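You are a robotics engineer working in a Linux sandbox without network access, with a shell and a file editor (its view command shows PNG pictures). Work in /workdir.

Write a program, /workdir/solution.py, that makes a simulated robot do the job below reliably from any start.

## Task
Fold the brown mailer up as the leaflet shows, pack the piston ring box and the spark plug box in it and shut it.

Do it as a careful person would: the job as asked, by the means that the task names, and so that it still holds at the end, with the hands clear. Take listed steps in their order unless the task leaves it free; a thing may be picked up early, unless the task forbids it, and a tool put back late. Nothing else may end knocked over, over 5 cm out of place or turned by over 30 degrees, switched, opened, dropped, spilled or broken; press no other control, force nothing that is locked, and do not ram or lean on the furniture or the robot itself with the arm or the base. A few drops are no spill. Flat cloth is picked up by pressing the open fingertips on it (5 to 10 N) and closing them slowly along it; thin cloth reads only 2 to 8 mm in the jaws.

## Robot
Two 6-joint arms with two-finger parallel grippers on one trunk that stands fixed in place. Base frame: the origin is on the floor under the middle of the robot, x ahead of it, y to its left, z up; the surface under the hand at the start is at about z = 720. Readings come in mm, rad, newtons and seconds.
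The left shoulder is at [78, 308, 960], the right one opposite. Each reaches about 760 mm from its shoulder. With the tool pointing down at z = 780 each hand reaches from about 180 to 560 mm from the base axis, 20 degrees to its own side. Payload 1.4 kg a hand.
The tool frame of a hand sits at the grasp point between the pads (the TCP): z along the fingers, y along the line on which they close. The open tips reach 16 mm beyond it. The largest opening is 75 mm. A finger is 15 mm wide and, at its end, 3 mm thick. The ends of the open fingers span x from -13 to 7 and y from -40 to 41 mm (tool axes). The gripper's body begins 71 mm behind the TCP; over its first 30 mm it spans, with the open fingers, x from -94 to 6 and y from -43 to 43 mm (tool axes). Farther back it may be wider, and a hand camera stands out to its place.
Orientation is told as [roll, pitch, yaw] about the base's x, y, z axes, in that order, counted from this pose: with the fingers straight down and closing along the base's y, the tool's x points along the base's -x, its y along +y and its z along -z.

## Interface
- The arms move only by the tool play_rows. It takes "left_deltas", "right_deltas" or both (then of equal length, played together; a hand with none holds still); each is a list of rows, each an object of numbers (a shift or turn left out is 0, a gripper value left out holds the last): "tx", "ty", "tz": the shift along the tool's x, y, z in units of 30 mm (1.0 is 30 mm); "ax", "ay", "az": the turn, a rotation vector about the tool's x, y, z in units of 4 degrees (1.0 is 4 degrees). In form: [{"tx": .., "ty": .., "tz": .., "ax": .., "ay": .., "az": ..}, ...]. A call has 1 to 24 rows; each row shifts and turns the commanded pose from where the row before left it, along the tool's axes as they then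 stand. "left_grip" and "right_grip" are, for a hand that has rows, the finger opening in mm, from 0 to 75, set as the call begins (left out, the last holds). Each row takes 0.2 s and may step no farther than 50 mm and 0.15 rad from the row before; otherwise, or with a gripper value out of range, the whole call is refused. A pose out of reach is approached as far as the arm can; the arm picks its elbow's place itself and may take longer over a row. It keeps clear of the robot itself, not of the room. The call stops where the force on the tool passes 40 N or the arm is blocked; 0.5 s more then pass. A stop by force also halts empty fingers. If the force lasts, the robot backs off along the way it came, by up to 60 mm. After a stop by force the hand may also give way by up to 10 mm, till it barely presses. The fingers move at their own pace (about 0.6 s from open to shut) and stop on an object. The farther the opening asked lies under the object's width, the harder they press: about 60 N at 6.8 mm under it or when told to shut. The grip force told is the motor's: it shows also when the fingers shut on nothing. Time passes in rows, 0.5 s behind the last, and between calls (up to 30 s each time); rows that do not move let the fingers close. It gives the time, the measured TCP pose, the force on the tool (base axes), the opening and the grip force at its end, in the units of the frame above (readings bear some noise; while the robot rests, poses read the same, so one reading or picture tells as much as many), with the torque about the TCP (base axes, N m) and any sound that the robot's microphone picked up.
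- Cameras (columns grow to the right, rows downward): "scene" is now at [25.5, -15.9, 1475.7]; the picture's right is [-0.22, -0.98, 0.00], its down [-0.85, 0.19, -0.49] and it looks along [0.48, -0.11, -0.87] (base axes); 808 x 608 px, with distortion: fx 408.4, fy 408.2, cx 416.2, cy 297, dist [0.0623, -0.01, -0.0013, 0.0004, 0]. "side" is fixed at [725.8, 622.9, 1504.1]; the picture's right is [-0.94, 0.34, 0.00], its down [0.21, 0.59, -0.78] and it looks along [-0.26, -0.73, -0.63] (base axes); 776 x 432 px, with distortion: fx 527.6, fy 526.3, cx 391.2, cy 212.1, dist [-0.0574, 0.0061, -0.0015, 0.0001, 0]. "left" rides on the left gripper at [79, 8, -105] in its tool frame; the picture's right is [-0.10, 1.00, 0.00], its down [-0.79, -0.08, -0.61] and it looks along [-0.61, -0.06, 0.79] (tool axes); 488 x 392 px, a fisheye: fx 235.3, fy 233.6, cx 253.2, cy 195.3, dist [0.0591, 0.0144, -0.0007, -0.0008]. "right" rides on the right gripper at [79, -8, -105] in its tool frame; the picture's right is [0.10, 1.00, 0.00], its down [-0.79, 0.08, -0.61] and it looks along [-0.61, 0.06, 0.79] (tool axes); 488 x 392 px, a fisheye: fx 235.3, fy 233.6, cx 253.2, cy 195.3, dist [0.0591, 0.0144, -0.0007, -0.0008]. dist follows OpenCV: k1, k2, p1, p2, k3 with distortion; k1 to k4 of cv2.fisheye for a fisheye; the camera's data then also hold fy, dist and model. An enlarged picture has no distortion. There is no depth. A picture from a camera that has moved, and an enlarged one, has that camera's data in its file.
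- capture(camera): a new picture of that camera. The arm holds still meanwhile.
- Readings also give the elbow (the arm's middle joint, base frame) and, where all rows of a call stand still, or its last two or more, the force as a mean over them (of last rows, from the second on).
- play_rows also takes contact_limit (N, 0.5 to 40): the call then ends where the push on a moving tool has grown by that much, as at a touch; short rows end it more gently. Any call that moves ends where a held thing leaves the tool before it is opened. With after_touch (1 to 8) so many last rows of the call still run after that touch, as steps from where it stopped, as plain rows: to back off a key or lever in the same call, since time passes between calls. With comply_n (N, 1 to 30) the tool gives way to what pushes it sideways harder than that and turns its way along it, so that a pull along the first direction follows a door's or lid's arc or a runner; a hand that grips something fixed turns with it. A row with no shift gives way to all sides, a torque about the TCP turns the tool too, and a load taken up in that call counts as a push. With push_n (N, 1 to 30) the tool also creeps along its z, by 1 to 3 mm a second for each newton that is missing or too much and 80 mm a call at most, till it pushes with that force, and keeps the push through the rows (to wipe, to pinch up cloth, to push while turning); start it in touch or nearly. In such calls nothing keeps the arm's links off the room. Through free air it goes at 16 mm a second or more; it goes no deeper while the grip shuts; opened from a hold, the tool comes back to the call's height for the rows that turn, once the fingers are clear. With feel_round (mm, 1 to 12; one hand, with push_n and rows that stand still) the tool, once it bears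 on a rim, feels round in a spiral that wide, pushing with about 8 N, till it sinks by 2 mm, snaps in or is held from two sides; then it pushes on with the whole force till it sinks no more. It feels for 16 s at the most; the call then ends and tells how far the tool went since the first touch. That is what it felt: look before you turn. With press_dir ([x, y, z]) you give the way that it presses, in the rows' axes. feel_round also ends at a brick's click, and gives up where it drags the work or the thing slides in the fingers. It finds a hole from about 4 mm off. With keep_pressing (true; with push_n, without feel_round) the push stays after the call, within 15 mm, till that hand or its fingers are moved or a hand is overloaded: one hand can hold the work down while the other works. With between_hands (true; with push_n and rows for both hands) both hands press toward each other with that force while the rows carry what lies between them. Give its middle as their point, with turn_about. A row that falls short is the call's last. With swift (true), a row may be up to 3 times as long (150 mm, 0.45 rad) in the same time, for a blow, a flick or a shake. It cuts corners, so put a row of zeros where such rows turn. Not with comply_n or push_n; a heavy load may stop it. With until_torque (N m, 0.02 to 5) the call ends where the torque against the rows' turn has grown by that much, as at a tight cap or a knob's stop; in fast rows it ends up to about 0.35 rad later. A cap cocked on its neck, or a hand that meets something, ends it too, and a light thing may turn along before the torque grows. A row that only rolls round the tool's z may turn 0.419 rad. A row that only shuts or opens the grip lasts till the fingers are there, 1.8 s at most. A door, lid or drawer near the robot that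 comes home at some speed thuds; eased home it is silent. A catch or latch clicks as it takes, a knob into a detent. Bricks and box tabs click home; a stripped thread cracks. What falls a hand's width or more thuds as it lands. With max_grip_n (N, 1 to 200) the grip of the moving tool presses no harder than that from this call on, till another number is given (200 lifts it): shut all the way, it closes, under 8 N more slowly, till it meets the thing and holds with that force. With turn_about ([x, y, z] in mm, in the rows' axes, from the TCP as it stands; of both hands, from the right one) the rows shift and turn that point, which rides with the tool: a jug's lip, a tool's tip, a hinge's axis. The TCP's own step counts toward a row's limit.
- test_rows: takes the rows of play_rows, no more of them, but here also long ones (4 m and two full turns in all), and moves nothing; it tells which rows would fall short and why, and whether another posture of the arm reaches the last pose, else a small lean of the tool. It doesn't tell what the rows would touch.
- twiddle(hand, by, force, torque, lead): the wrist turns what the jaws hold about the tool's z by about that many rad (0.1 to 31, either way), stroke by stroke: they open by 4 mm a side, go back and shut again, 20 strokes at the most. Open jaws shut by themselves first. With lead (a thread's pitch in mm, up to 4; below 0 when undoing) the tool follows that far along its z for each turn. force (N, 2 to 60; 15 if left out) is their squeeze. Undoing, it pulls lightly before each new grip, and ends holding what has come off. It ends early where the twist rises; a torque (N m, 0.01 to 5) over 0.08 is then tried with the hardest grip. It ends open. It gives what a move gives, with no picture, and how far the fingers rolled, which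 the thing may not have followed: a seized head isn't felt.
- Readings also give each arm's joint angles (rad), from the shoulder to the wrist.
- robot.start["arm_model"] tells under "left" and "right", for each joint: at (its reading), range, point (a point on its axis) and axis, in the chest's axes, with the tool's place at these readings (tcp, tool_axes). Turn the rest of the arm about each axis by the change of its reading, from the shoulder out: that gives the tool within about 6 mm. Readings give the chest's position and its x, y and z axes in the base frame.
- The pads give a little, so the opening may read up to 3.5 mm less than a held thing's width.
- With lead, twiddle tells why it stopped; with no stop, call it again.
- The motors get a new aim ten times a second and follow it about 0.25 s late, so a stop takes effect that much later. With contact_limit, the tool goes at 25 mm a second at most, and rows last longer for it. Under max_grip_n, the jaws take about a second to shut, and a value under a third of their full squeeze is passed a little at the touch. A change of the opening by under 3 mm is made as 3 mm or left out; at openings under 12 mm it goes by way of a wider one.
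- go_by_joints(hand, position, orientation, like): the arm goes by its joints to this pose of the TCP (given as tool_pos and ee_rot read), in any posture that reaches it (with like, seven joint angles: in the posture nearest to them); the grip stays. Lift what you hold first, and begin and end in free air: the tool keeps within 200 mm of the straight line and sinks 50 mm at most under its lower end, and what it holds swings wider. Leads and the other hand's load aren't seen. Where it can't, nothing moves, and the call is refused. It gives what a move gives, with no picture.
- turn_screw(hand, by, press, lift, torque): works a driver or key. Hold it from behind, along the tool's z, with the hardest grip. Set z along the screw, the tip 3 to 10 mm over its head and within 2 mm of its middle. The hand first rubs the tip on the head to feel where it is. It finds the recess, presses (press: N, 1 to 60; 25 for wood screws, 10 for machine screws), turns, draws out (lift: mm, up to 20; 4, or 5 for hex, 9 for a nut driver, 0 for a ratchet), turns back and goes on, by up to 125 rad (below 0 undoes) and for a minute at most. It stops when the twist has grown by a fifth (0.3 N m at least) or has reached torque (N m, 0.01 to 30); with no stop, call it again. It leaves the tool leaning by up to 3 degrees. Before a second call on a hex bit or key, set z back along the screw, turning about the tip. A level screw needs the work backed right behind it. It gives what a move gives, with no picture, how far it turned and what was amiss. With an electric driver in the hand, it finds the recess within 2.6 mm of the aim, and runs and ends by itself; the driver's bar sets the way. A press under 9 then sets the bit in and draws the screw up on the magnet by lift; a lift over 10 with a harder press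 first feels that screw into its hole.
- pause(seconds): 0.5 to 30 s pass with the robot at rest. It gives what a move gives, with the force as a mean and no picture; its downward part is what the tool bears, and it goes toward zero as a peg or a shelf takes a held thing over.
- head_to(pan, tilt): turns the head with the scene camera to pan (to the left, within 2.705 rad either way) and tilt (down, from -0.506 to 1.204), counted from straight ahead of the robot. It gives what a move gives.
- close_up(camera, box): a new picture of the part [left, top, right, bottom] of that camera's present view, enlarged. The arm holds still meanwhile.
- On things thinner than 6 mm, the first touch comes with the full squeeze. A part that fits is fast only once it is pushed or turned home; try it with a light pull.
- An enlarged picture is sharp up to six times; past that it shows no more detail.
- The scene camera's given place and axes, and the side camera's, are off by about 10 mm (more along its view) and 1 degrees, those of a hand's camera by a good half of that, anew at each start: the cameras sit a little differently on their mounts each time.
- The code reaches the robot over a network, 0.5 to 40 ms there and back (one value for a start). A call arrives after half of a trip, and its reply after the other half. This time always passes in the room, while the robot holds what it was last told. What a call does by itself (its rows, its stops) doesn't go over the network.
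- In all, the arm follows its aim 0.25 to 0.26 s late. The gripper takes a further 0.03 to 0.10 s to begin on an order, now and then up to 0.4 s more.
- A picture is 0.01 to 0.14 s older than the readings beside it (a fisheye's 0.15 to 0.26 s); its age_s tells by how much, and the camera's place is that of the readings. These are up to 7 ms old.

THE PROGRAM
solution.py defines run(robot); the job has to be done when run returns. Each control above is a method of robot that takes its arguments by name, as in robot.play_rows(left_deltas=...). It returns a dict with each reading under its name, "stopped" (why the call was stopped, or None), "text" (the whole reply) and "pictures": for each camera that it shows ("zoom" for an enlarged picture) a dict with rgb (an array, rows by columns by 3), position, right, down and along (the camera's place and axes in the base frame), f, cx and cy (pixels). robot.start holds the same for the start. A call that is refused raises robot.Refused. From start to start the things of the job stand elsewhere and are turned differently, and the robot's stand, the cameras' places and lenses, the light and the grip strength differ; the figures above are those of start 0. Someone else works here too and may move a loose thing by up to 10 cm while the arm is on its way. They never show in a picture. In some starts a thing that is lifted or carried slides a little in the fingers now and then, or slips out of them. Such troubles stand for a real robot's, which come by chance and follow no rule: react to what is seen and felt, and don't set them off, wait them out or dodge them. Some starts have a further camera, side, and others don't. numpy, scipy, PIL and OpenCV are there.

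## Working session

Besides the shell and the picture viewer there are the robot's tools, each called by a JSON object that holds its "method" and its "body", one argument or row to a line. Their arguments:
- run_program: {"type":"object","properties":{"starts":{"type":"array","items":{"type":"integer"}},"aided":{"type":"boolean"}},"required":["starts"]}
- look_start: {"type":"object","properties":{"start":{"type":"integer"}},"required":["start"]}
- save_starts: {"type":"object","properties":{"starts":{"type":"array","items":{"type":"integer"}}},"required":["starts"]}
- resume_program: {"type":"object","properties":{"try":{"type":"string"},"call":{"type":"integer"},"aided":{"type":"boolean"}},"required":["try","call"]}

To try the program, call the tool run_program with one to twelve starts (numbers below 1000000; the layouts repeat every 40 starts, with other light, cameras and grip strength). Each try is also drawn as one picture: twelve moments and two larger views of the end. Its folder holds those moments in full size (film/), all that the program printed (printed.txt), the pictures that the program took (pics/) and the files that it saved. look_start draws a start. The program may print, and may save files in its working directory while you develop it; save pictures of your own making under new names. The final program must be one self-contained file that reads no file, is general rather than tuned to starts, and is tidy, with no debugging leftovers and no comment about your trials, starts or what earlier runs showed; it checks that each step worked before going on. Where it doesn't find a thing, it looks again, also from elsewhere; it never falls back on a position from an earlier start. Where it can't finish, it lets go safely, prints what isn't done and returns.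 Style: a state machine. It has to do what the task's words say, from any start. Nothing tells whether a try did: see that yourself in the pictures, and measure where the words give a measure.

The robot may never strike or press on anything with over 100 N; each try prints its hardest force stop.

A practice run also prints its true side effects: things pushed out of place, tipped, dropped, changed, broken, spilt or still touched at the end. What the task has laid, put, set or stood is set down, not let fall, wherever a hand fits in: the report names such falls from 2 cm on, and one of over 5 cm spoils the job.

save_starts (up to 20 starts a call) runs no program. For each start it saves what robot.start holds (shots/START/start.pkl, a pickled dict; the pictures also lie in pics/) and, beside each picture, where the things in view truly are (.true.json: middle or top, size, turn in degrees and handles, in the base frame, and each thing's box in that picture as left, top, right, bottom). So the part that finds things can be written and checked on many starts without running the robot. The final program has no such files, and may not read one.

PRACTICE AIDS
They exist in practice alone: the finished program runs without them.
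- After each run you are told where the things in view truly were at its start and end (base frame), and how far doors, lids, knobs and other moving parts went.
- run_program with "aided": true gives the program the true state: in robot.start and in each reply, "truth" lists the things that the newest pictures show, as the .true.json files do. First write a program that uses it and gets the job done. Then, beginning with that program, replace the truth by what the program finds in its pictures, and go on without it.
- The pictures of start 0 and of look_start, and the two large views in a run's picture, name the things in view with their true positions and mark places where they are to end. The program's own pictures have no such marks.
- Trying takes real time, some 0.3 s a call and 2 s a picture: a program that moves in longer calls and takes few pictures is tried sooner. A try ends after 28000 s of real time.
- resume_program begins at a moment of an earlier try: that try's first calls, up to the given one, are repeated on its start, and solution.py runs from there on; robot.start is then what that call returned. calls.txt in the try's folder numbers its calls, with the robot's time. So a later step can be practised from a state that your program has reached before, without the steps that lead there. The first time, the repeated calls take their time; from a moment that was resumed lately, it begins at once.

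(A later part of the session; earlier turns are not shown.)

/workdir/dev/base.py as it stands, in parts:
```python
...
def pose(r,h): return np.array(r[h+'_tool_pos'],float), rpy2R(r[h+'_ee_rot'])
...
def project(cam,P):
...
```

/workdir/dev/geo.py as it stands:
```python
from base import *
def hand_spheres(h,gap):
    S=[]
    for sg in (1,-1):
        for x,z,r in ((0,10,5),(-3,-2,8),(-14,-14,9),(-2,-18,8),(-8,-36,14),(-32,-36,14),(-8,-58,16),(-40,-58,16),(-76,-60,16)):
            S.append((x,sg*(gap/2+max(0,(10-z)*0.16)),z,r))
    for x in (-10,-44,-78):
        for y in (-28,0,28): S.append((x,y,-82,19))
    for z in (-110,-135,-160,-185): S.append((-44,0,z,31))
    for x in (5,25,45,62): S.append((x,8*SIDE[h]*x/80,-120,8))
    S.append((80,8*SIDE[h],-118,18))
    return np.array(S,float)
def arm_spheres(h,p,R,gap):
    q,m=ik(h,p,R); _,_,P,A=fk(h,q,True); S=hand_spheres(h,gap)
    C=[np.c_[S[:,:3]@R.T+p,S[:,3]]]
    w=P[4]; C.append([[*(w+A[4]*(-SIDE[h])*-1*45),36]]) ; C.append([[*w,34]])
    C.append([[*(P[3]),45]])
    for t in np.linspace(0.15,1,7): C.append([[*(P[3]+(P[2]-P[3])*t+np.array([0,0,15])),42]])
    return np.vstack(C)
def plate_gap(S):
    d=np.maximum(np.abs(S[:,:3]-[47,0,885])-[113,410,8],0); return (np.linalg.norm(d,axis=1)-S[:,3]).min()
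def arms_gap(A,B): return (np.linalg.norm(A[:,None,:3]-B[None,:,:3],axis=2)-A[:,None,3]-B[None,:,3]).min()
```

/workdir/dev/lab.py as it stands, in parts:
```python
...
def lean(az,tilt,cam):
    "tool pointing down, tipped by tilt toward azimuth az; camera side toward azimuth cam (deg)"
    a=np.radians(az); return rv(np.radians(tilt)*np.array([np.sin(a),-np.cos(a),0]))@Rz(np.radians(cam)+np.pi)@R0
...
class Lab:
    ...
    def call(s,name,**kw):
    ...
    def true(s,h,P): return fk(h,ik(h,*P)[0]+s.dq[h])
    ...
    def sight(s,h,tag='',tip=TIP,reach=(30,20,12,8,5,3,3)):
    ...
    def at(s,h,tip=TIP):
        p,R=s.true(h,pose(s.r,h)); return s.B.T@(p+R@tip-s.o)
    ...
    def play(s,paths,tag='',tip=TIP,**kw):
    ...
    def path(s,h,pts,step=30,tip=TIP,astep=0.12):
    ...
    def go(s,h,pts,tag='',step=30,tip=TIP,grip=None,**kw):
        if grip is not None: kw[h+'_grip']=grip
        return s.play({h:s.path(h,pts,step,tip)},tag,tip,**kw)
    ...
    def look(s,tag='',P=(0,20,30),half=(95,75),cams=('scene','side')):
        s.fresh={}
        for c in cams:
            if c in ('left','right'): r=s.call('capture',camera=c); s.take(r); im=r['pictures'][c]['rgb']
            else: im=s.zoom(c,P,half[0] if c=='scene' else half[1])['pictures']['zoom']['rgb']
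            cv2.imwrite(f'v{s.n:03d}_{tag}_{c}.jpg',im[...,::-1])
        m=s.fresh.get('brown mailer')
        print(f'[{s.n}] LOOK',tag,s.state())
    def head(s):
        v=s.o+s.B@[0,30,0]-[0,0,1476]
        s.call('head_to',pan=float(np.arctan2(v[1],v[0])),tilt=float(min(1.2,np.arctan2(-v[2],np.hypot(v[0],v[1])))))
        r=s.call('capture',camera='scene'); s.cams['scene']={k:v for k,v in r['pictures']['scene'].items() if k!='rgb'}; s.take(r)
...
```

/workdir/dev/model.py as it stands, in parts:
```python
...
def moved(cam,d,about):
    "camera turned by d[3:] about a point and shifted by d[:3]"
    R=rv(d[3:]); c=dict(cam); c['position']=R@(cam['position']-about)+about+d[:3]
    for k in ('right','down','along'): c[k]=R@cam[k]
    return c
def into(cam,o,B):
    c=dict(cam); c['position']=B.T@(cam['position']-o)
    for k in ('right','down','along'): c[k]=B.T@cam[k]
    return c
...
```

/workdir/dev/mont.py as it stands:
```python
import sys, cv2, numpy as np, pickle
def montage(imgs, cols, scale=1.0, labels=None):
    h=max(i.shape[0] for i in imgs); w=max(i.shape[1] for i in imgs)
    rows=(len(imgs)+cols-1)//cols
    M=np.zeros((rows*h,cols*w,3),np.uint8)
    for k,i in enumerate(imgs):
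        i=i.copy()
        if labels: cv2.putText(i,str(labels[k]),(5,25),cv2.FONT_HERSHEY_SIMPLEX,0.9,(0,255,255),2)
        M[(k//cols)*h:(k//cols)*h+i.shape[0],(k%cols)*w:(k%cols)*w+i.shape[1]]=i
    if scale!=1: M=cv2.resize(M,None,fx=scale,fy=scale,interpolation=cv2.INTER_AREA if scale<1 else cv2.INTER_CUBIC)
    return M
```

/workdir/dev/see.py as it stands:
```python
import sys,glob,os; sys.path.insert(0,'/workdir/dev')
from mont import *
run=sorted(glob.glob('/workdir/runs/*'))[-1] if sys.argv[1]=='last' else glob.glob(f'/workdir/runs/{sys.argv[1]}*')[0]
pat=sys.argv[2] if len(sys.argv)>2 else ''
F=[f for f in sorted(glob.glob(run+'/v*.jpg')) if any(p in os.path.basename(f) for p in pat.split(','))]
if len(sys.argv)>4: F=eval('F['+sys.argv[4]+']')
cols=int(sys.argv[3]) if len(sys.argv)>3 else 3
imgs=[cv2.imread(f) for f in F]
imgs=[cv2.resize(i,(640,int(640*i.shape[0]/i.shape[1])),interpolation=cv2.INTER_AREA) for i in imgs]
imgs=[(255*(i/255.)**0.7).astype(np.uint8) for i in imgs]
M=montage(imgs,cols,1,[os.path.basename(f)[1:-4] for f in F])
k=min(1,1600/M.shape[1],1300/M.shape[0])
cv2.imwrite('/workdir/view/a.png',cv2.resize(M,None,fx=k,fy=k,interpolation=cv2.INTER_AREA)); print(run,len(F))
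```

```bash
cd /workdir; cat > /tmp/a.py <<'E'
import json,numpy as np
for s in range(30):
    T={}
    for c in ['scene','left','right','side']:
        try:
            for t in json.load(open(f'shots/{s}/pics/000_{c}.true.json'))['things']: T[t['name']]=t
        except FileNotFoundError: pass
    m=T.get('brown mailer'); 
    if not m: print(s,'-'); continue
    a=np.radians(m['yaw']); R=np.array([[np.cos(a),np.sin(a)],[-np.sin(a),np.cos(a)]])
    print(s,m['centre'][:2],m['yaw'],*[f"{k[:6]}{(R@(np.array(t['centre'][:2])-m['centre'][:2])).round().astype(int).tolist()}" for k,t in T.items() if not k.startswith('brown') and 'centre' in t])
E
python3 /tmp/a.py
```

```text
0 [309.0, -171.0] -146.0 piston[-264, 80] spark [-405, 0]
1 [242.0, -81.0] -152.0 piston[-298, 96] spark [-242, -129]
2 [426.0, -179.0] -89.0 piston[-347, -4] spark [-217, 196]
3 [435.0, -150.0] -140.0 piston[-282, 112] spark [-231, -81] lappin[144, 258]
4 [258.0, -100.0] -110.0 piston[-328, 278] spark [-280, 143]
5 [341.0, -71.0] -121.0 piston[-282, 51] spark [-204, -98] lappin[252, 162]
6 [344.0, -83.0] -109.0 piston[-201, 121] spark [-273, 0] lappin[269, 99]
7 [415.0, -280.0] -115.0 piston[-321, 18] spark [-177, 105]
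8 [263.0, -81.0] -117.0 piston[-387, 80] spark [-241, 106]
9 [330.0, -179.0] -109.0 piston[-253, 133] spark [-207, 236]
10 [351.0, -81.0] -117.0 piston[-190, 228] spark [-220, 120]
11 [313.0, -78.0] -103.0 piston[-211, 202] spark [-312, 122]
12 [473.0, -201.0] -84.0 piston[-380, 36] spark [-239, 177] spark [395, 164]
13 [364.0, -98.0] -151.0 piston[-312, 8] spark [-192, -175]
14 [332.0, -126.0] -127.0 piston[-343, -23] spark [-203, 117] lappin[234, 154]
15 [277.0, -129.0] -142.0 piston[-273, 51] spark [-293, -49] lappin[85, 284] wire b[218, 312] piston[130, 453] leafle[-149, 512]
16 [329.0, -86.0] -112.0 piston[-292, 61] spark [-243, 277]
17 [293.0, -110.0] -118.0 piston[-188, 184] spark [-252, 59]
18 [293.0, -150.0] -117.0 piston[-356, 118] spark [-242, 139]
19 [387.0, -256.0] -118.0 piston[-364, 100] spark [-248, 80]
20 [370.0, -141.0] -104.0 piston[-208, 102] spark [-161, 256]
21 [473.0, -156.0] -57.0 piston[-215, 241] spark [-244, 114]
22 [356.0, -105.0] -119.0 piston[-339, 157] spark [-233, 129]
23 [436.0, -73.0] -120.0 piston[-242, -125] spark [-130, -147] lappin[300, 74]
24 [345.0, -158.0] -118.0 piston[-222, 158] spark [-288, -49]
25 [354.0, -123.0] -109.0 piston[-211, 166] spark [-325, -17]
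26 [335.0, -203.0] -154.0 piston[-308, 115] spark [-251, -124]
27 [390.0, -79.0] -153.0 piston[-134, -185] spark [-21, -202]
28 [313.0, -75.0] -116.0 piston[-192, 169] spark [-269, -5]
29 [363.0, -53.0] -114.0 piston[-198, 125] spark [-290, -38]
```

View /workdir/view/m0.png

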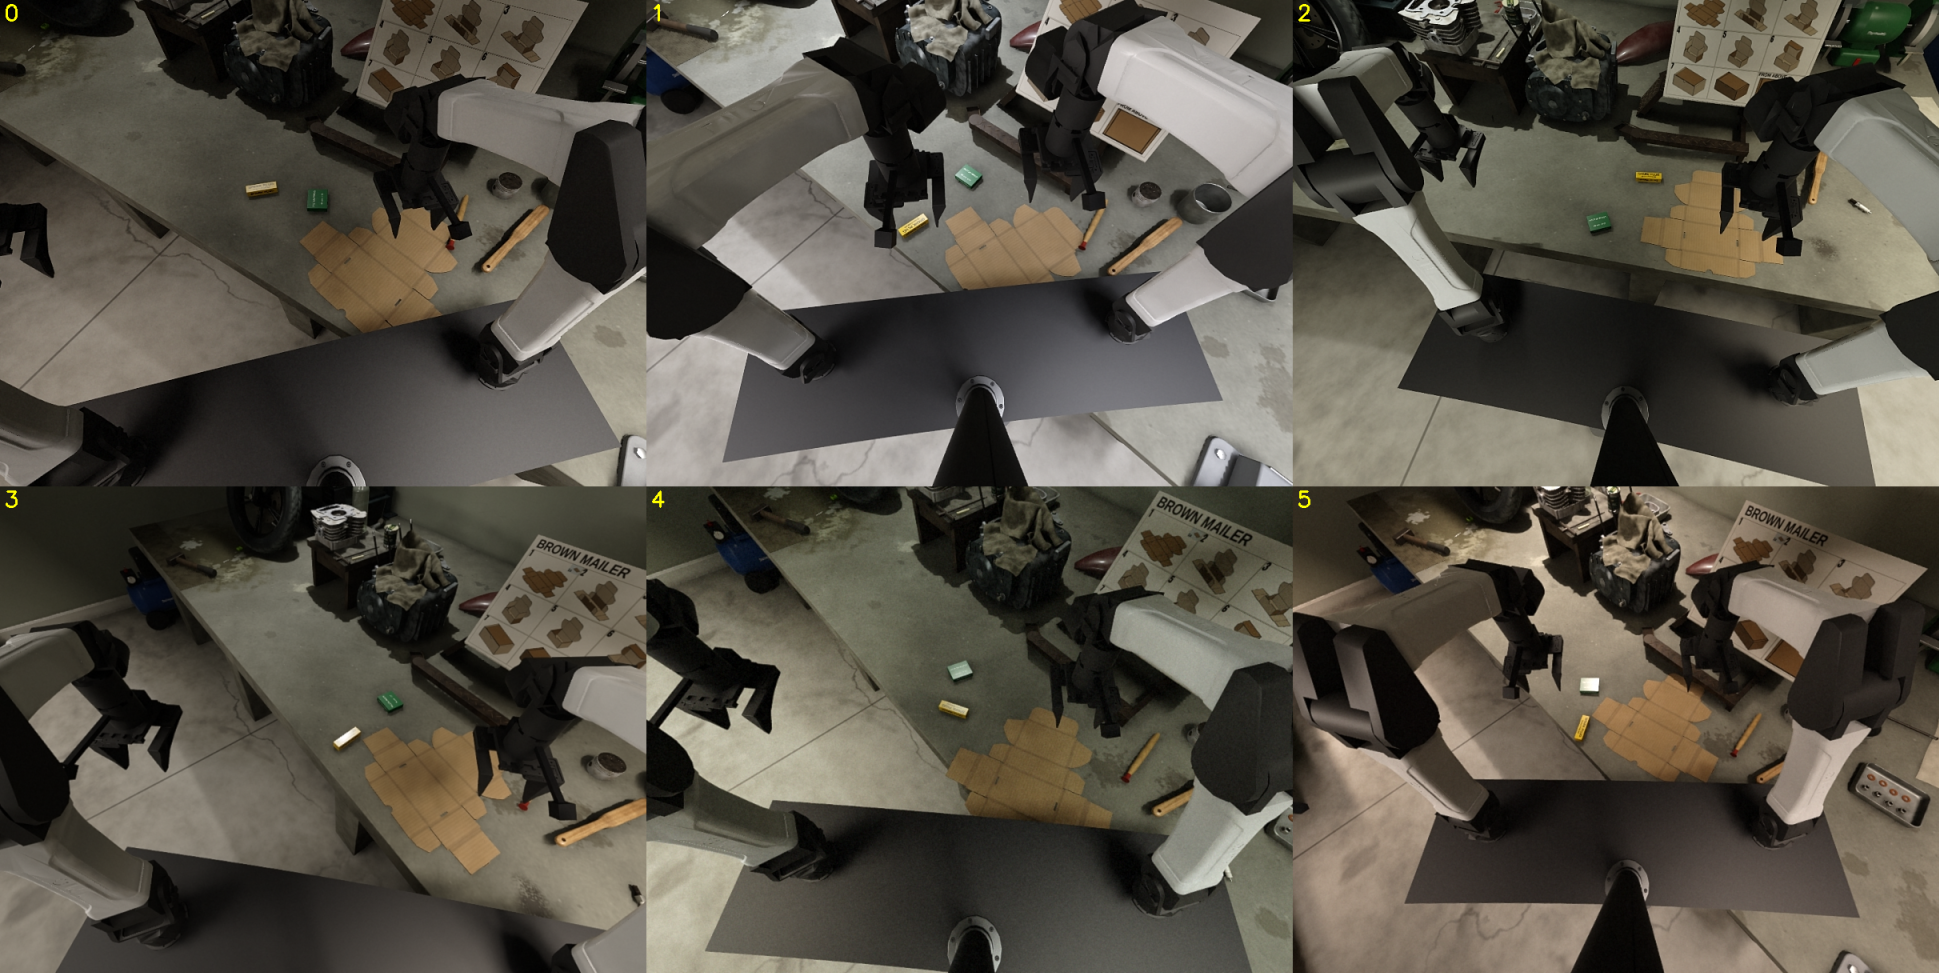

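```bash
cd /workdir; cat > solution.py <<'E'
import sys,os
sys.path.insert(0,'/workdir/dev')
from lab import *
def arc(th,r): th=np.radians(th); return r*np.cos(th),r*np.sin(th)
def run(robot):
    L=Lab(robot); L.head()
    Rp=lean(180,20,90+180); Rl=lean(15,20,270); y=-22
    tip=np.array([0,37.5*np.sign(-Rl[0,1]),15.5])
    L.play({'right':L.path('right',[((50,y,120),Rp),((50,y,30),Rp)]),'left':L.path('left',[((-215,y,120),Rl),((-215,y,30),Rl)],tip=tip)},'above',left_grip=75,right_grip=0)
    L.sight('right','a')
    L.go('right',[((50,y,10),Rp),((50,y,4),Rp,(0,0,-3)),((50,y,4),Rp,(0,0,-18))],'pin',step=10)
    L.sight('left','a',tip)
    L.go('left',[((-213,y,12),Rl)],'near',step=8,tip=tip)
    L.sight('left','b',tip)
    L.go('left',[((-213,y,1),Rl,(0,0,-2))],'down',step=4,tip=tip)
    L.sight('left','c',tip)
    L.go('left',[((-208,y,1),Rl,(5,0,-2))],'push',step=4,tip=tip); L.sight('left','push',tip)
    pts=[((-85.7-arc(t,122)[0],y,1+arc(t,122)[1]),Rl,(f,0,1.5)) for t,f in ((1,5),(4,4.5),(8,4),(14,2.5),(20,1.5))]
    L.go('left',pts,'lift',step=8,tip=tip); L.sight('left','lift',tip)
    L.look('end')
E
python3 dev/dry.py 23 -v
```

```text
above: ik -0.06 plate 118 arms 178 table 93 [[0.34, 0.6, 2.04, 0.23, 1.35, 0.89], [0.32, 1.3, 0.58, 1.24, 1.22, -0.2]]   <<<<
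pin: ik 0.96 plate 106 arms 179 table 34 [[0.34, 0.76, 2.09, 0.22, 1.47, 0.86]] 
near: ik 0.02 plate 177 arms 204 table 89 [[0.33, 1.32, 0.62, 1.18, 1.22, -0.19]]   <<<<
down: ik 0.04 plate 173 arms 204 table 71 [[0.33, 1.35, 0.64, 1.14, 1.23, -0.2]]   <<<<
push: ik 0.05 plate 171 arms 176 table 69 [[0.37, 1.34, 0.67, 1.15, 1.14, -0.16]]   <<<<
lift: ik 0.03 plate 173 arms 174 table 77 [[0.36, 1.25, 0.62, 1.24, 1.19, -0.16]]   <<<<
dry done
```

```bash
cd /workdir; sed -i 's/Rl=lean(15,20,270); y=-22/Rl=lean(30,24,270); y=-27/; s/(-215,y,120)/(-200,y,80)/' solution.py; python3 dev/dry.py 23 -v
```

```text
above: ik 0.18 plate 114 arms 165 table 93 [[0.35, 0.59, 2.06, 0.22, 1.35, 0.9], [0.3, 1.07, 1.04, 0.9, 1.17, -0.2]] 
pin: ik 0.95 plate 102 arms 181 table 35 [[0.35, 0.75, 2.11, 0.21, 1.48, 0.87]] 
near: ik 0.36 plate 206 arms 207 table 87 [[0.31, 1.1, 1.06, 0.85, 1.17, -0.19]] 
down: ik 0.38 plate 202 arms 207 table 70 [[0.31, 1.13, 1.08, 0.82, 1.18, -0.19]] 
push: ik 0.39 plate 200 arms 180 table 68 [[0.35, 1.13, 1.09, 0.84, 1.09, -0.16]] 
lift: ik 0.37 plate 202 arms 178 table 75 [[0.34, 1.02, 1.06, 0.91, 1.14, -0.16]] 
dry done
```

{"method": "run_program", "body": {
  "starts": [23],
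  "aided": true
}}

```text
start 23: the program ran to its end; ended at 15 s after 16 calls; force stops 0; side effects: spares mailer is still touched; picture: runs/017_start23/film.png
truly, at the start (base frame, mm): brown mailer middle [436.0, -73.0, 721.0], turned -120.0 degrees; piston ring box middle [449.0, 199.0, 728.0], turned -178.0 degrees; brown mailer inside top [439.0, -74.0, 723.0], turned -120.0 degrees; spark plug box middle [374.0, 113.0, 730.0], turned -123.0 degrees; brown mailer right front ear middle [316.0, -124.0, 721.0], turned to -0.0 degrees (shut 90.0, open 0.0); brown mailer right outer wall middle [379.0, -173.0, 721.0], turned to -0.0 degrees (shut 90.0, open 0.0); brown mailer right wall top middle [362.0, -201.0, 721.0], turned to -0.0 degrees (shut 90.0, open 0.0); brown mailer right inner wall middle [346.0, -229.0, 721.0], turned to -0.0 degrees (shut 90.0, open 0.0); brown mailer front wall middle [367.0, -33.0, 721.0], turned to 0.0 degrees (shut 90.0, open 0.0); brown mailer right back ear middle [452.0, -202.0, 721.0], turned to 0.0 degrees (shut 90.0, open 0.0); brown mailer back wall middle [506.0, -112.0, 721.0], turned to -0.0 degrees (shut 90.0, open 0.0); brown mailer left front ear middle [420.0, 57.0, 721.0], turned to -0.0 degrees (shut 90.0, open 0.0); lapping stick middle [350.0, -370.0, 729.0], turned -127.0 degrees; brown mailer right lid wing middle [526.0, -235.0, 721.0], turned to 0.0 degrees (shut 90.0, open 0.0); brown mailer left outer wall middle [493.0, 28.0, 721.0], turned to -0.0 degrees (shut 90.0, open 0.0); brown mailer lid middle [573.0, -151.0, 721.0], turned to -0.0 degrees (shut 90.0, open 0.0)
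truly, at the end (base frame, mm): brown mailer middle [436.0, -72.0, 721.0], turned -120.0 degrees; piston ring box middle [449.0, 199.0, 728.0], turned -178.0 degrees; brown mailer inside top [439.0, -74.0, 723.0], turned -120.0 degrees; spark plug box middle [374.0, 113.0, 730.0], turned -123.0 degrees; brown mailer right outer wall middle [379.0, -173.0, 722.0], turned to 0.0 degrees (shut 90.0, open 0.0); brown mailer right front ear middle [316.0, -124.0, 722.0], turned to 0.0 degrees (shut 90.0, open 0.0); brown mailer left wall top middle [510.0, 56.0, 722.0], turned to 0.3 degrees (shut 90.0, open 0.0); brown mailer left inner wall middle [526.0, 84.0, 722.0], turned to 0.6 degrees (shut 90.0, open 0.0); brown mailer front wall middle [367.0, -33.0, 722.0], turned to 0.0 degrees (shut 90.0, open 0.0); brown mailer left outer wall middle [493.0, 28.0, 722.0], turned to 0.0 degrees (shut 90.0, open 0.0); brown mailer right wall top middle [362.0, -201.0, 722.0], turned to -0.0 degrees (shut 90.0, open 0.0); brown mailer left front ear middle [420.0, 57.0, 722.0], turned to 0.0 degrees (shut 90.0, open 0.0); brown mailer right back ear middle [452.0, -202.0, 722.0], turned to 0.0 degrees (shut 90.0, open 0.0); brown mailer right inner wall middle [346.0, -229.0, 722.0], turned to -0.0 degrees (shut 90.0, open 0.0); brown mailer back wall middle [506.0, -112.0, 722.0], turned to -0.0 degrees (shut 90.0, open 0.0); brown mailer left back ear middle [556.0, -21.0, 722.0], turned to 0.0 degrees (shut 90.0, open 0.0)
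truly, parts that move: brown mailer right front ear turns from 90 (shut) to 0 (open) degrees: -0 at the start, -0 to -0 on the way, 0 at the end; brown mailer right outer wall turns from 90 (shut) to 0 (open) degrees: -0 at the start, -0 to -0 on the way, 0 at the end; brown mailer right wall top turns from 90 (shut) to 0 (open) degrees: -0 at the start, -0 to -0 on the way, -0 at the end; brown mailer right inner wall turns from 90 (shut) to 0 (open) degrees: -0 at the start, -0 to -0 on the way, -0 at the end; brown mailer front wall turns from 90 (shut) to 0 (open) degrees: 0 at the start, 0 to 0 on the way, 0 at the end; brown mailer right back ear turns from 90 (shut) to 0 (open) degrees: 0 at the start, 0 to 0 on the way, 0 at the end; brown mailer back wall turns from 90 (shut) to 0 (open) degrees: -0 at the start, -0 to -0 on the way, -0 at the end; brown mailer left front ear turns from 90 (shut) to 0 (open) degrees: -0 at the start, -0 to -0 on the way, 0 at the end
[3] above r: cmd[ 50. -27.  30.] at[ 47.8 -25.6  33.6] F[ 1.1 -0.4  0.8] g0.0 l: cmd[-179.9  -28.4   43.2] at[-179.8  -25.2   50.8] F[0.8 0.4 0.8] g75.0
[4] SIGHT a r tip [ 43.1 -28.7  40. ] inl 327 / 382  box [0. 0. 1.] -120.0 0
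[5] pin r: cmd[ 50. -27.   4.] at[ 57.7 -28.7   2.8] F[ 1.2 -1.  20.4] g0.0
[6] SIGHT a l tip [-211.4  -14.9   39.8] inl 297 / 404  box [0. 0. 1.] -120.0 0
[7] near l: cmd[-213.  -27.   12.] at[-214.3  -23.6   18.7] F[ 1.  -2.1  1.8] g75.0
[8] SIGHT b l tip [-214.5  -24.7   19.9] inl 302 / 414  box [0. 0. 1.] -120.0 0
[9] down l: cmd[-213.  -27.    1.] at[-214.1  -26.1    4.6] F[ 1.8 -3.9  2.9] g75.0
[10] SIGHT c l tip [-214.1  -26.5    2.4] inl 292 / 397  box [0. 0. 1.] -120.0 0
[11] push l: cmd[-208.  -27.    1.] at[-203.3  -27.9    3.1] F[-5.9  1.2  1.1] g75.0
[12] SIGHT push l tip [-207.5  -27.3    2.8] inl 293 / 391  box [0. 0. 1.] -120.0 0
[13] lift l: cmd[-200.3  -27.    42.7] at[-193.   -30.2   37.8] F[-0.2 -0.2 -0.6] g75.0
[14] SIGHT lift l tip [-191.3  -30.5   38.1] inl 293 / 405 li=1 box [0. 0. 1.] -120.0 0
[16] LOOK end li=1 box [0. 0. 1.] -120.0 0
```

```bash
cd /workdir; cat > solution.py <<'E'
import sys,os
sys.path.insert(0,'/workdir/dev')
from lab import *
def run(robot):
    L=Lab(robot,'017_start23',12)
    Rl=lean(30,24,270); y=-27
    tip=np.array([0,37.5*np.sign(-Rl[0,1]),15.5])
    def near(tag):
        r=L.call('capture',camera='left'); c=into(r['pictures']['left'],*pose(L.r,'left')); c=moved(c,L.mount['left'],c['position']); u=project(c,tip)[0]
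        r=L.call('close_up',camera='left',box=[int(u[0]-40),int(u[1]-30),int(u[0]+40),int(u[1]+30)]); cv2.imwrite(f'v{L.n:03d}_{tag}.jpg',r['pictures']['zoom']['rgb'][...,::-1])
        L.look(tag,P=(-208,y,5),half=(14,14))
    near('a')
    L.go('left',[((-208,y,1),Rl,(5,0,-6))],'press',step=4,tip=tip); near('b')
E
```

```text
(no output)
```

{"method": "resume_program", "body": {
  "try": "017_start23",
  "call": 12,
  "aided": true
}}

```text
start 23: the program ran to its end; ended at 14 s after 9 calls; force stops 0; side effects: spares mailer is still touched; spares mailer left inner is still touched; picture: runs/018_start23/film.png
truly, at the start (base frame, mm): brown mailer middle [436.0, -73.0, 721.0], turned -120.0 degrees; piston ring box middle [449.0, 199.0, 728.0], turned -178.0 degrees; brown mailer inside top [439.0, -74.0, 723.0], turned -120.0 degrees; spark plug box middle [374.0, 113.0, 730.0], turned -123.0 degrees; brown mailer right front ear middle [316.0, -124.0, 721.0], turned to -0.0 degrees (shut 90.0, open 0.0); brown mailer right outer wall middle [379.0, -173.0, 721.0], turned to -0.0 degrees (shut 90.0, open 0.0); brown mailer right wall top middle [362.0, -201.0, 721.0], turned to -0.0 degrees (shut 90.0, open 0.0); brown mailer right inner wall middle [346.0, -229.0, 721.0], turned to -0.0 degrees (shut 90.0, open 0.0); brown mailer front wall middle [367.0, -33.0, 721.0], turned to 0.0 degrees (shut 90.0, open 0.0); brown mailer right back ear middle [452.0, -202.0, 721.0], turned to 0.0 degrees (shut 90.0, open 0.0); brown mailer back wall middle [506.0, -112.0, 721.0], turned to -0.0 degrees (shut 90.0, open 0.0); brown mailer left front ear middle [420.0, 57.0, 721.0], turned to -0.0 degrees (shut 90.0, open 0.0);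 lapping stick middle [350.0, -370.0, 729.0], turned -127.0 degrees; brown mailer right lid wing middle [526.0, -235.0, 721.0], turned to 0.0 degrees (shut 90.0, open 0.0); brown mailer left outer wall middle [493.0, 28.0, 721.0], turned to -0.0 degrees (shut 90.0, open 0.0); brown mailer lid middle [573.0, -151.0, 721.0], turned to -0.0 degrees (shut 90.0, open 0.0)
truly, at the end (base frame, mm): brown mailer middle [436.0, -72.0, 721.0], turned -120.0 degrees; piston ring box middle [449.0, 199.0, 728.0], turned -178.0 degrees; brown mailer inside top [439.0, -74.0, 723.0], turned -120.0 degrees; spark plug box middle [374.0, 113.0, 730.0], turned -123.0 degrees; brown mailer left inner wall middle [526.0, 84.0, 721.0], turned to -0.0 degrees (shut 90.0, open 0.0); brown mailer left wall top middle [510.0, 56.0, 722.0], turned to -0.0 degrees (shut 90.0, open 0.0); brown mailer right outer wall middle [379.0, -173.0, 721.0], turned to 0.0 degrees (shut 90.0, open 0.0); brown mailer right front ear middle [316.0, -124.0, 721.0], turned to 0.0 degrees (shut 90.0, open 0.0); brown mailer left outer wall middle [493.0, 28.0, 722.0], turned to 0.0 degrees (shut 90.0, open 0.0); brown mailer front wall middle [367.0, -33.0, 721.0], turned to 0.0 degrees (shut 90.0, open 0.0); brown mailer left front ear middle [420.0, 57.0, 722.0], turned to -0.0 degrees (shut 90.0, open 0.0); brown mailer right wall top middle [362.0, -201.0, 722.0], turned to -0.0 degrees (shut 90.0, open 0.0); brown mailer right back ear middle [452.0, -202.0, 721.0], turned to 0.0 degrees (shut 90.0, open 0.0); brown mailer right inner wall middle [346.0, -229.0, 722.0], turned to -0.0 degrees (shut 90.0, open 0.0); brown mailer back wall middle [506.0, -112.0, 722.0], turned to -0.0 degrees (shut 90.0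, open 0.0); brown mailer left back ear middle [556.0, -21.0, 722.0], turned to -0.0 degrees (shut 90.0, open 0.0)
truly, parts that move: brown mailer right front ear turns from 90 (shut) to 0 (open) degrees: -0 at the start, -0 to -0 on the way, 0 at the end; brown mailer right outer wall turns from 90 (shut) to 0 (open) degrees: -0 at the start, -0 to -0 on the way, 0 at the end; brown mailer right wall top turns from 90 (shut) to 0 (open) degrees: -0 at the start, -0 to -0 on the way, -0 at the end; brown mailer right inner wall turns from 90 (shut) to 0 (open) degrees: -0 at the start, -0 to -0 on the way, -0 at the end; brown mailer front wall turns from 90 (shut) to 0 (open) degrees: 0 at the start, 0 to 0 on the way, 0 at the end; brown mailer right back ear turns from 90 (shut) to 0 (open) degrees: 0 at the start, 0 to 0 on the way, 0 at the end; brown mailer back wall turns from 90 (shut) to 0 (open) degrees: -0 at the start, -0 to -0 on the way, -0 at the end; brown mailer left front ear turns from 90 (shut) to 0 (open) degrees: -0 at the start, -0 to -0 on the way, -0 at the end
[16] LOOK a  box [0. 0. 1.] -120.0 0
[17] press l: cmd[-208.  -27.    1.] at[-207.4  -28.     2.3] F[-5.6  2.5  6.6] g75.0
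[21] LOOK b  box [0. 0. 1.] -120.0 0
```

```bash
cd /workdir; python3 dev/see.py last '' 3
```

```text
/workdir/runs/018_start23 6
```

View /workdir/view/a.png

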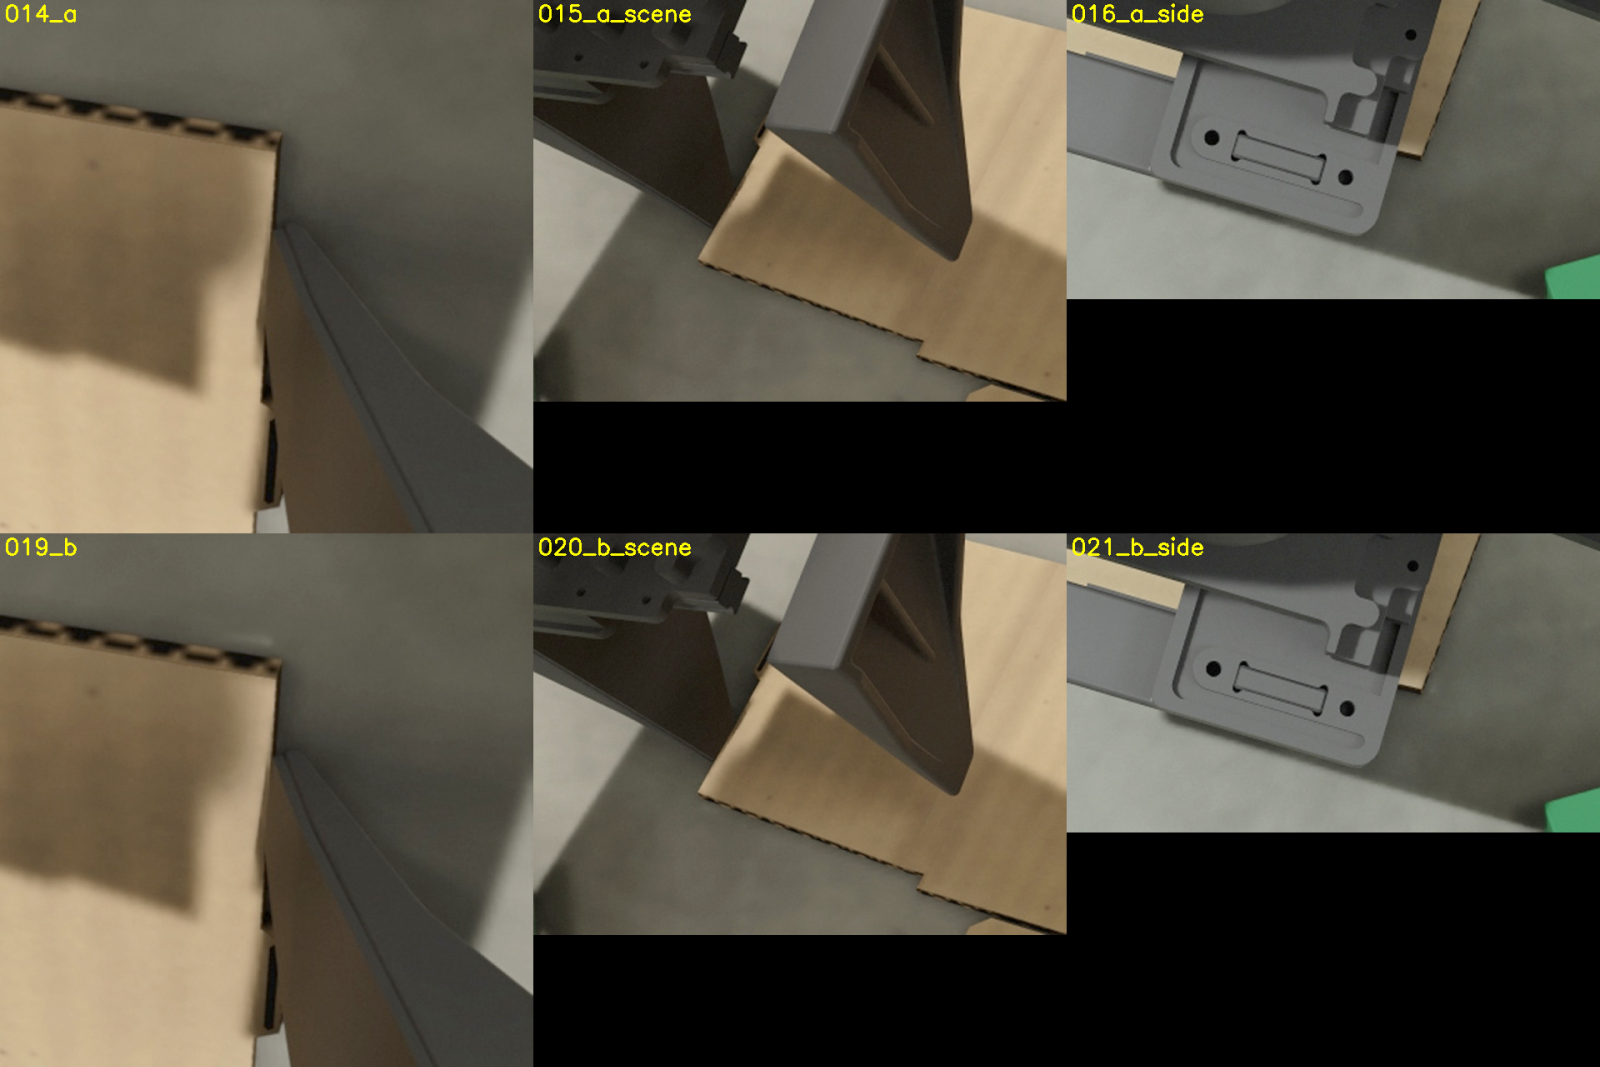

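```bash
cd /workdir; cat > solution.py <<'E'
import sys,os
sys.path.insert(0,'/workdir/dev')
from lab import *
def arc(th,r): th=np.radians(th); return r*np.cos(th),r*np.sin(th)
def run(robot):
    L=Lab(robot); L.head(); y=27
    Rp=lean(30,35,200); R=lean(180,10,270)
    tip=np.array([0,37.5*np.sign(R[0,1]),15.5])
    L.play({'left':L.path('left',[((-50,y,120),Rp),((-50,y,30),Rp)]),'right':L.path('right',[((215,y,120),R),((215,y,30),R)],tip=tip)},'above',left_grip=0,right_grip=75)
    L.sight('left','a')
    L.go('left',[((-50,y,10),Rp),((-50,y,4),Rp,(0,0,-3)),((-50,y,4),Rp,(0,0,-18))],'pin',step=10)
    L.sight('right','a',tip)
    L.go('right',[((213,y,12),R)],'near',step=8,tip=tip)
    L.sight('right','b',tip)
    L.go('right',[((212,y,0),R,(0,0,-3))],'down',step=4,tip=tip)
    L.sight('right','c',tip)
    L.go('right',[((208,y,0),R,(-6,0,-3))],'push',step=4,tip=tip); L.sight('right','push',tip)
    for t,f in ((1,5),(3,4.5),(6,4),(10,3),(15,2),(20,1.5)):
        L.go('right',[((85.7+arc(t,122)[0],y,arc(t,122)[1]),R,(-f,0,1))],'lift',step=8,tip=tip); L.sight('right','lift',tip)
    L.look('end')
E
python3 dev/dry.py 23
```

```text
pin: ik 0.57 plate 173 arms 136 table -6 [[0.58, 1.18, 1.31, 0.59, 1.16, -1.06]]   <<<<
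dry done
```

{"method": "run_program", "body": {
  "starts": [23],
  "aided": true
}}

```text
start 23: the program ran to its end; ended at 20 s after 26 calls; force stops 0; side effects: spares mailer is still touched; picture: runs/019_start23/film.png
truly, at the start (base frame, mm): brown mailer middle [436.0, -73.0, 721.0], turned -120.0 degrees; piston ring box middle [449.0, 199.0, 728.0], turned -178.0 degrees; brown mailer inside top [439.0, -74.0, 723.0], turned -120.0 degrees; spark plug box middle [374.0, 113.0, 730.0], turned -123.0 degrees; brown mailer right front ear middle [316.0, -124.0, 721.0], turned to -0.0 degrees (shut 90.0, open 0.0); brown mailer right outer wall middle [379.0, -173.0, 721.0], turned to -0.0 degrees (shut 90.0, open 0.0); brown mailer right wall top middle [362.0, -201.0, 721.0], turned to -0.0 degrees (shut 90.0, open 0.0); brown mailer right inner wall middle [346.0, -229.0, 721.0], turned to -0.0 degrees (shut 90.0, open 0.0); brown mailer front wall middle [367.0, -33.0, 721.0], turned to 0.0 degrees (shut 90.0, open 0.0); brown mailer right back ear middle [452.0, -202.0, 721.0], turned to 0.0 degrees (shut 90.0, open 0.0); brown mailer back wall middle [506.0, -112.0, 721.0], turned to -0.0 degrees (shut 90.0, open 0.0); brown mailer left front ear middle [420.0, 57.0, 721.0], turned to -0.0 degrees (shut 90.0, open 0.0); lapping stick middle [350.0, -370.0, 729.0], turned -127.0 degrees; brown mailer right lid wing middle [526.0, -235.0, 721.0], turned to 0.0 degrees (shut 90.0, open 0.0); brown mailer left outer wall middle [493.0, 28.0, 721.0], turned to -0.0 degrees (shut 90.0, open 0.0); brown mailer lid middle [573.0, -151.0, 721.0], turned to -0.0 degrees (shut 90.0, open 0.0)
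truly, at the end (base frame, mm): brown mailer middle [436.0, -73.0, 721.0], turned -120.0 degrees; piston ring box middle [449.0, 199.0, 728.0], turned -178.0 degrees; brown mailer inside top [440.0, -75.0, 723.0], turned -120.0 degrees; spark plug box middle [374.0, 113.0, 730.0], turned -123.0 degrees; brown mailer left outer wall middle [494.0, 28.0, 722.0], turned to 0.0 degrees (shut 90.0, open 0.0); brown mailer right wall top middle [362.0, -201.0, 722.0], turned to 0.2 degrees (shut 90.0, open 0.0); brown mailer right inner wall middle [346.0, -229.0, 722.0], turned to 0.4 degrees (shut 90.0, open 0.0); brown mailer left back ear middle [556.0, -21.0, 722.0], turned to 0.0 degrees (shut 90.0, open 0.0); brown mailer right outer wall middle [379.0, -173.0, 722.0], turned to 0.0 degrees (shut 90.0, open 0.0); brown mailer back wall middle [506.0, -112.0, 721.0], turned to 0.0 degrees (shut 90.0, open 0.0); brown mailer left wall top middle [510.0, 56.0, 722.0], turned to -0.0 degrees (shut 90.0, open 0.0); brown mailer right back ear middle [452.0, -202.0, 722.0], turned to 0.0 degrees (shut 90.0, open 0.0); brown mailer left front ear middle [420.0, 57.0, 722.0], turned to 0.0 degrees (shut 90.0, open 0.0); brown mailer front wall middle [367.0, -33.0, 722.0], turned to 0.0 degrees (shut 90.0, open 0.0); brown mailer left inner wall middle [526.0, 84.0, 722.0], turned to -0.0 degrees (shut 90.0, open 0.0); brown mailer right front ear middle [316.0, -124.0, 722.0], turned to 0.0 degrees (shut 90.0, open 0.0)
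truly, parts that move: brown mailer right front ear turns from 90 (shut) to 0 (open) degrees: -0 at the start, -0 to -0 on the way, 0 at the end; brown mailer right outer wall turns from 90 (shut) to 0 (open) degrees: -0 at the start, -0 to 8.7 on the way, 0 at the end; brown mailer right wall top turns from 90 (shut) to 0 (open) degrees: -0 at the start, -0 to 5.7 on the way, 0.2 at the end; brown mailer right inner wall turns from 90 (shut) to 0 (open) degrees: -0 at the start, -0 to 5.1 on the way, 0.4 at the end; brown mailer front wall turns from 90 (shut) to 0 (open) degrees: 0 at the start, 0 to 0 on the way, 0 at the end; brown mailer right back ear turns from 90 (shut) to 0 (open) degrees: 0 at the start, 0 to 0 on the way, 0 at the end; brown mailer back wall turns from 90 (shut) to 0 (open) degrees: -0 at the start, -0 to -0 on the way, 0 at the end; brown mailer left front ear turns from 90 (shut) to 0 (open) degrees: -0 at the start, -0 to -0 on the way, 0 at the end
[3] above l: cmd[-50.  27.  30.] at[-52.5  30.2  38.5] F[ 0.4 -1.1  0.9] g0.0 r: cmd[178.1  27.   36.5] at[176.5  29.9  39.7] F[ 1.1 -0.4  0.7] g75.0
[4] SIGHT a l tip [-45.5  38.   48.5] inl 282 / 341  box [0. 0. 1.] -120.0 0
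[5] pin l: cmd[-50.  27.   4.] at[-50.5  20.8   8.3] F[ 0.3 -4.2 20.2] g0.0
[6] SIGHT a r tip [209.7  32.9  34.3] inl 226 / 306  box [0. 0. 1.] -120.0 0
[7] near r: cmd[213.  27.  12.] at[212.7  26.1  13.9] F[ 0.5 -0.3  1.2] g75.0
[8] SIGHT b r tip [214.   26.3  12.3] inl 185 / 221  box [0. 0. 1.] -120.0 0
[9] down r: cmd[212.  27.   0.] at[212.8  28.2   0.9] F[ 1.2 -0.9  5.2] g75.0
[10] SIGHT c r tip [212.5  28.2   0.1] inl 168 / 202  box [0. 0. 1.] -120.0 0
[11] push r: cmd[208.  27.   0.] at[205.   28.6   0.3] F[6.3 0.7 1.3] g75.0
[12] SIGHT push r tip [207.   28.3   0.2] inl 169 / 203  box [0. 0. 1.] -120.0 0
[13] lift r: cmd[207.7  27.    2.1] at[207.2  28.4   1.2] F[ 5.4  0.8 -0.8] g75.0
[14] SIGHT lift r tip [206.9  28.3   1.2] inl 171 / 206  box [0. 0. 1.] -120.0 0
[15] lift r: cmd[207.5  27.    6.4] at[207.   28.5   3. ] F[ 5.   0.5 -1.4] g75.0
[16] SIGHT lift r tip [207.   28.7   2.9] inl 175 / 207 ro=1 box [0. 0. 1.] -120.0 0
[17] lift r: cmd[207.   27.   12.8] at[206.7  28.7  10. ] F[ 2.3  1.9 -1.8] g75.0
[18] SIGHT lift r tip [206.4  28.4  10.2] inl 182 / 222 ro=3 rt=2 ri=2 box [0. 0. 1.] -120.0 0
[19] lift r: cmd[205.8  27.   21.2] at[205.7  28.5  18.2] F[ 1.5  0.  -2.1] g75.0
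[20] SIGHT lift r tip [205.5  28.6  18.4] inl 176 / 228 ro=6 rt=4 ri=3 box [0. 0. 1.] -120.0 0
[21] lift r: cmd[203.5  27.   31.6] at[203.4  28.7  28.9] F[ 0.9  0.3 -1.3] g75.0
[22] SIGHT lift r tip [202.8  28.5  29.3] inl 192 / 240 ro=9 rt=6 ri=5 box [0. 0. 1.] -120.0 0
[23] lift r: cmd[200.3  27.   41.7] at[195.7  28.9  39.6] F[ 0.4  0.9 -1.8] g75.0
[24] SIGHT lift r tip [195.4  28.7  41.1] inl 233 / 290  box [0. 0. 1.] -120.0 0
[26] LOOK end  box [0. 0. 1.] -120.0 0
```

```bash
cd /workdir
cat > solution.py <<'E'
import sys,os
sys.path.insert(0,'/workdir/dev')
from lab import *
def arc(th,r): th=np.radians(th); return r*np.cos(th),r*np.sin(th)
def run(robot):
    L=Lab(robot,'019_start23',18); y=27
    R=lean(180,10,270); tip=np.array([0,37.5*np.sign(R[0,1]),15.5])
    def to(pts,tag):
        L.go('right',[((x,y,z),R,(-f,0,0)) for x,z,f in pts],None,step=12,tip=tip); L.look(tag,cams=('scene',),P=(100,0,40),half=(60,60)); print('    at',L.at('right',tip),L.B.T@L.r['right_ft_force'])
    to([(203,30,3),(192,52,3)],'up')
    to([(176,68,2)],'up')
    to([(150,62,1)],'in')
    to([(130,40,1)],'in')
    for x in (108,86,70,55):
        to([(x,42,.5)],f'push{x}')
        to([(140,42,0)],f'rel{x}')
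E
```

```text
(no output)
```

{"method": "resume_program", "body": {
  "try": "019_start23",
  "call": 18,
  "aided": true
}}

```text
start 23: the program ran to its end; ended at 35 s after 24 calls; force stops 0; side effects: spares mailer is still touched; picture: runs/020_start23/film.png
truly, at the start (base frame, mm): brown mailer middle [436.0, -73.0, 721.0], turned -120.0 degrees; piston ring box middle [449.0, 199.0, 728.0], turned -178.0 degrees; brown mailer inside top [439.0, -74.0, 723.0], turned -120.0 degrees; spark plug box middle [374.0, 113.0, 730.0], turned -123.0 degrees; brown mailer right front ear middle [316.0, -124.0, 721.0], turned to -0.0 degrees (shut 90.0, open 0.0); brown mailer right outer wall middle [379.0, -173.0, 721.0], turned to -0.0 degrees (shut 90.0, open 0.0); brown mailer right wall top middle [362.0, -201.0, 721.0], turned to -0.0 degrees (shut 90.0, open 0.0); brown mailer right inner wall middle [346.0, -229.0, 721.0], turned to -0.0 degrees (shut 90.0, open 0.0); brown mailer front wall middle [367.0, -33.0, 721.0], turned to 0.0 degrees (shut 90.0, open 0.0); brown mailer right back ear middle [452.0, -202.0, 721.0], turned to 0.0 degrees (shut 90.0, open 0.0); brown mailer back wall middle [506.0, -112.0, 721.0], turned to -0.0 degrees (shut 90.0, open 0.0); brown mailer left front ear middle [420.0, 57.0, 721.0], turned to -0.0 degrees (shut 90.0, open 0.0); lapping stick middle [350.0, -370.0, 729.0], turned -127.0 degrees; brown mailer right lid wing middle [526.0, -235.0, 721.0], turned to 0.0 degrees (shut 90.0, open 0.0); brown mailer left outer wall middle [493.0, 28.0, 721.0], turned to -0.0 degrees (shut 90.0, open 0.0); brown mailer lid middle [573.0, -151.0, 721.0], turned to -0.0 degrees (shut 90.0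, open 0.0)
truly, at the end (base frame, mm): brown mailer middle [436.0, -73.0, 721.0], turned -120.0 degrees; piston ring box middle [449.0, 199.0, 728.0], turned -178.0 degrees; brown mailer inside top [440.0, -75.0, 723.0], turned -120.0 degrees; spark plug box middle [374.0, 113.0, 730.0], turned -123.0 degrees; brown mailer right outer wall middle [379.0, -173.0, 722.0], turned to 0.6 degrees (shut 90.0, open 0.0); brown mailer left outer wall middle [494.0, 28.0, 722.0], turned to 0.0 degrees (shut 90.0, open 0.0); brown mailer right wall top middle [362.0, -201.0, 722.0], turned to -0.5 degrees (shut 90.0, open 0.0); brown mailer left back ear middle [556.0, -21.0, 722.0], turned to 0.0 degrees (shut 90.0, open 0.0); brown mailer right back ear middle [452.0, -202.0, 722.0], turned to 0.0 degrees (shut 90.0, open 0.0); brown mailer back wall middle [506.0, -113.0, 722.0], turned to 0.0 degrees (shut 90.0, open 0.0); brown mailer left wall top middle [510.0, 56.0, 722.0], turned to -0.0 degrees (shut 90.0, open 0.0); brown mailer right inner wall middle [347.0, -229.0, 722.0], turned to -0.5 degrees (shut 90.0, open 0.0); brown mailer left front ear middle [420.0, 57.0, 722.0], turned to 0.0 degrees (shut 90.0, open 0.0); brown mailer front wall middle [367.0, -33.0, 722.0], turned to 0.0 degrees (shut 90.0, open 0.0); brown mailer right front ear middle [316.0, -124.0, 722.0], turned to 0.0 degrees (shut 90.0, open 0.0); brown mailer left inner wall middle [526.0, 84.0, 722.0], turned to -0.0 degrees (shut 90.0, open 0.0)
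truly, parts that move: brown mailer right front ear turns from 90 (shut) to 0 (open) degrees: -0 at the start, -0 to -0 on the way, 0 at the end; brown mailer right outer wall turns from 90 (shut) to 0 (open) degrees: -0 at the start, -0 to 3.1 on the way, 0.6 at the end; brown mailer right wall top turns from 90 (shut) to 0 (open) degrees: -0 at the start, -0.5 to 1.9 on the way, -0.5 at the end; brown mailer right inner wall turns from 90 (shut) to 0 (open) degrees: -0 at the start, -0.5 to 1.6 on the way, -0.5 at the end; brown mailer front wall turns from 90 (shut) to 0 (open) degrees: 0 at the start, 0 to 0 on the way, 0 at the end; brown mailer right back ear turns from 90 (shut) to 0 (open) degrees: 0 at the start, 0 to 0 on the way, 0 at the end; brown mailer back wall turns from 90 (shut) to 0 (open) degrees: -0 at the start, -0 to -0 on the way, 0 at the end; brown mailer left front ear turns from 90 (shut) to 0 (open) degrees: -0 at the start, -0 to -0 on the way, 0 at the end
[20] LOOK up ro=1 box [0. 0. 1.] -120.0 0
    at [179.2  30.7  50.5] [-0.2  1.7 -0.8]
[22] LOOK up ro=1 box [0. 0. 1.] -120.0 0
    at [166.5  28.6  64.9] [-0.3  0.7 -1.4]
[24] LOOK in ro=1 box [0. 0. 1.] -120.0 0
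    at [144.1  28.7  64.7] [ 0.7 -1.2  0.6]
[26] LOOK in ro=1 box [0. 0. 1.] -120.0 0
    at [124.8  26.7  43.7] [ 1.3 -1.1  0.8]
[28] LOOK push108 ro=1 box [0. 0. 1.] -120.0 0
    at [104.9  27.9  45.7] [ 2.3 -2.5  0.9]
[30] LOOK rel108 ro=1 box [0. 0. 1.] -120.0 0
    at [137.8  26.   39.3] [-0.9  1.2 -0.7]
[32] LOOK push86 ro=1 box [0. 0. 1.] -120.0 0
    at [80.9 28.7 46.7] [0.9 1.3 1.6]
[34] LOOK rel86 ro=1 box [0. 0. 1.] -120.0 0
    at [138.7  25.3  39.8] [-1.1  2.4 -1.6]
[36] LOOK push70 ro=1 box [0. 0. 1.] -120.0 0
    at [76.6 26.8 47.6] [5.1 0.5 1.5]
[38] LOOK rel70 ro=1 box [0. 0. 1.] -120.0 0
    at [140.3  25.6  38.5] [-2.1  0.4  0. ]
[40] LOOK push55 ro=1 box [0. 0. 1.] -120.0 0
    at [76.1 27.7 51. ] [5.1 1.8 3.5]
[42] LOOK rel55 ro=1 box [0. 0. 1.] -120.0 0
    at [142.1  25.5  38.9] [ 0.5 -1.5 -0.5]
```

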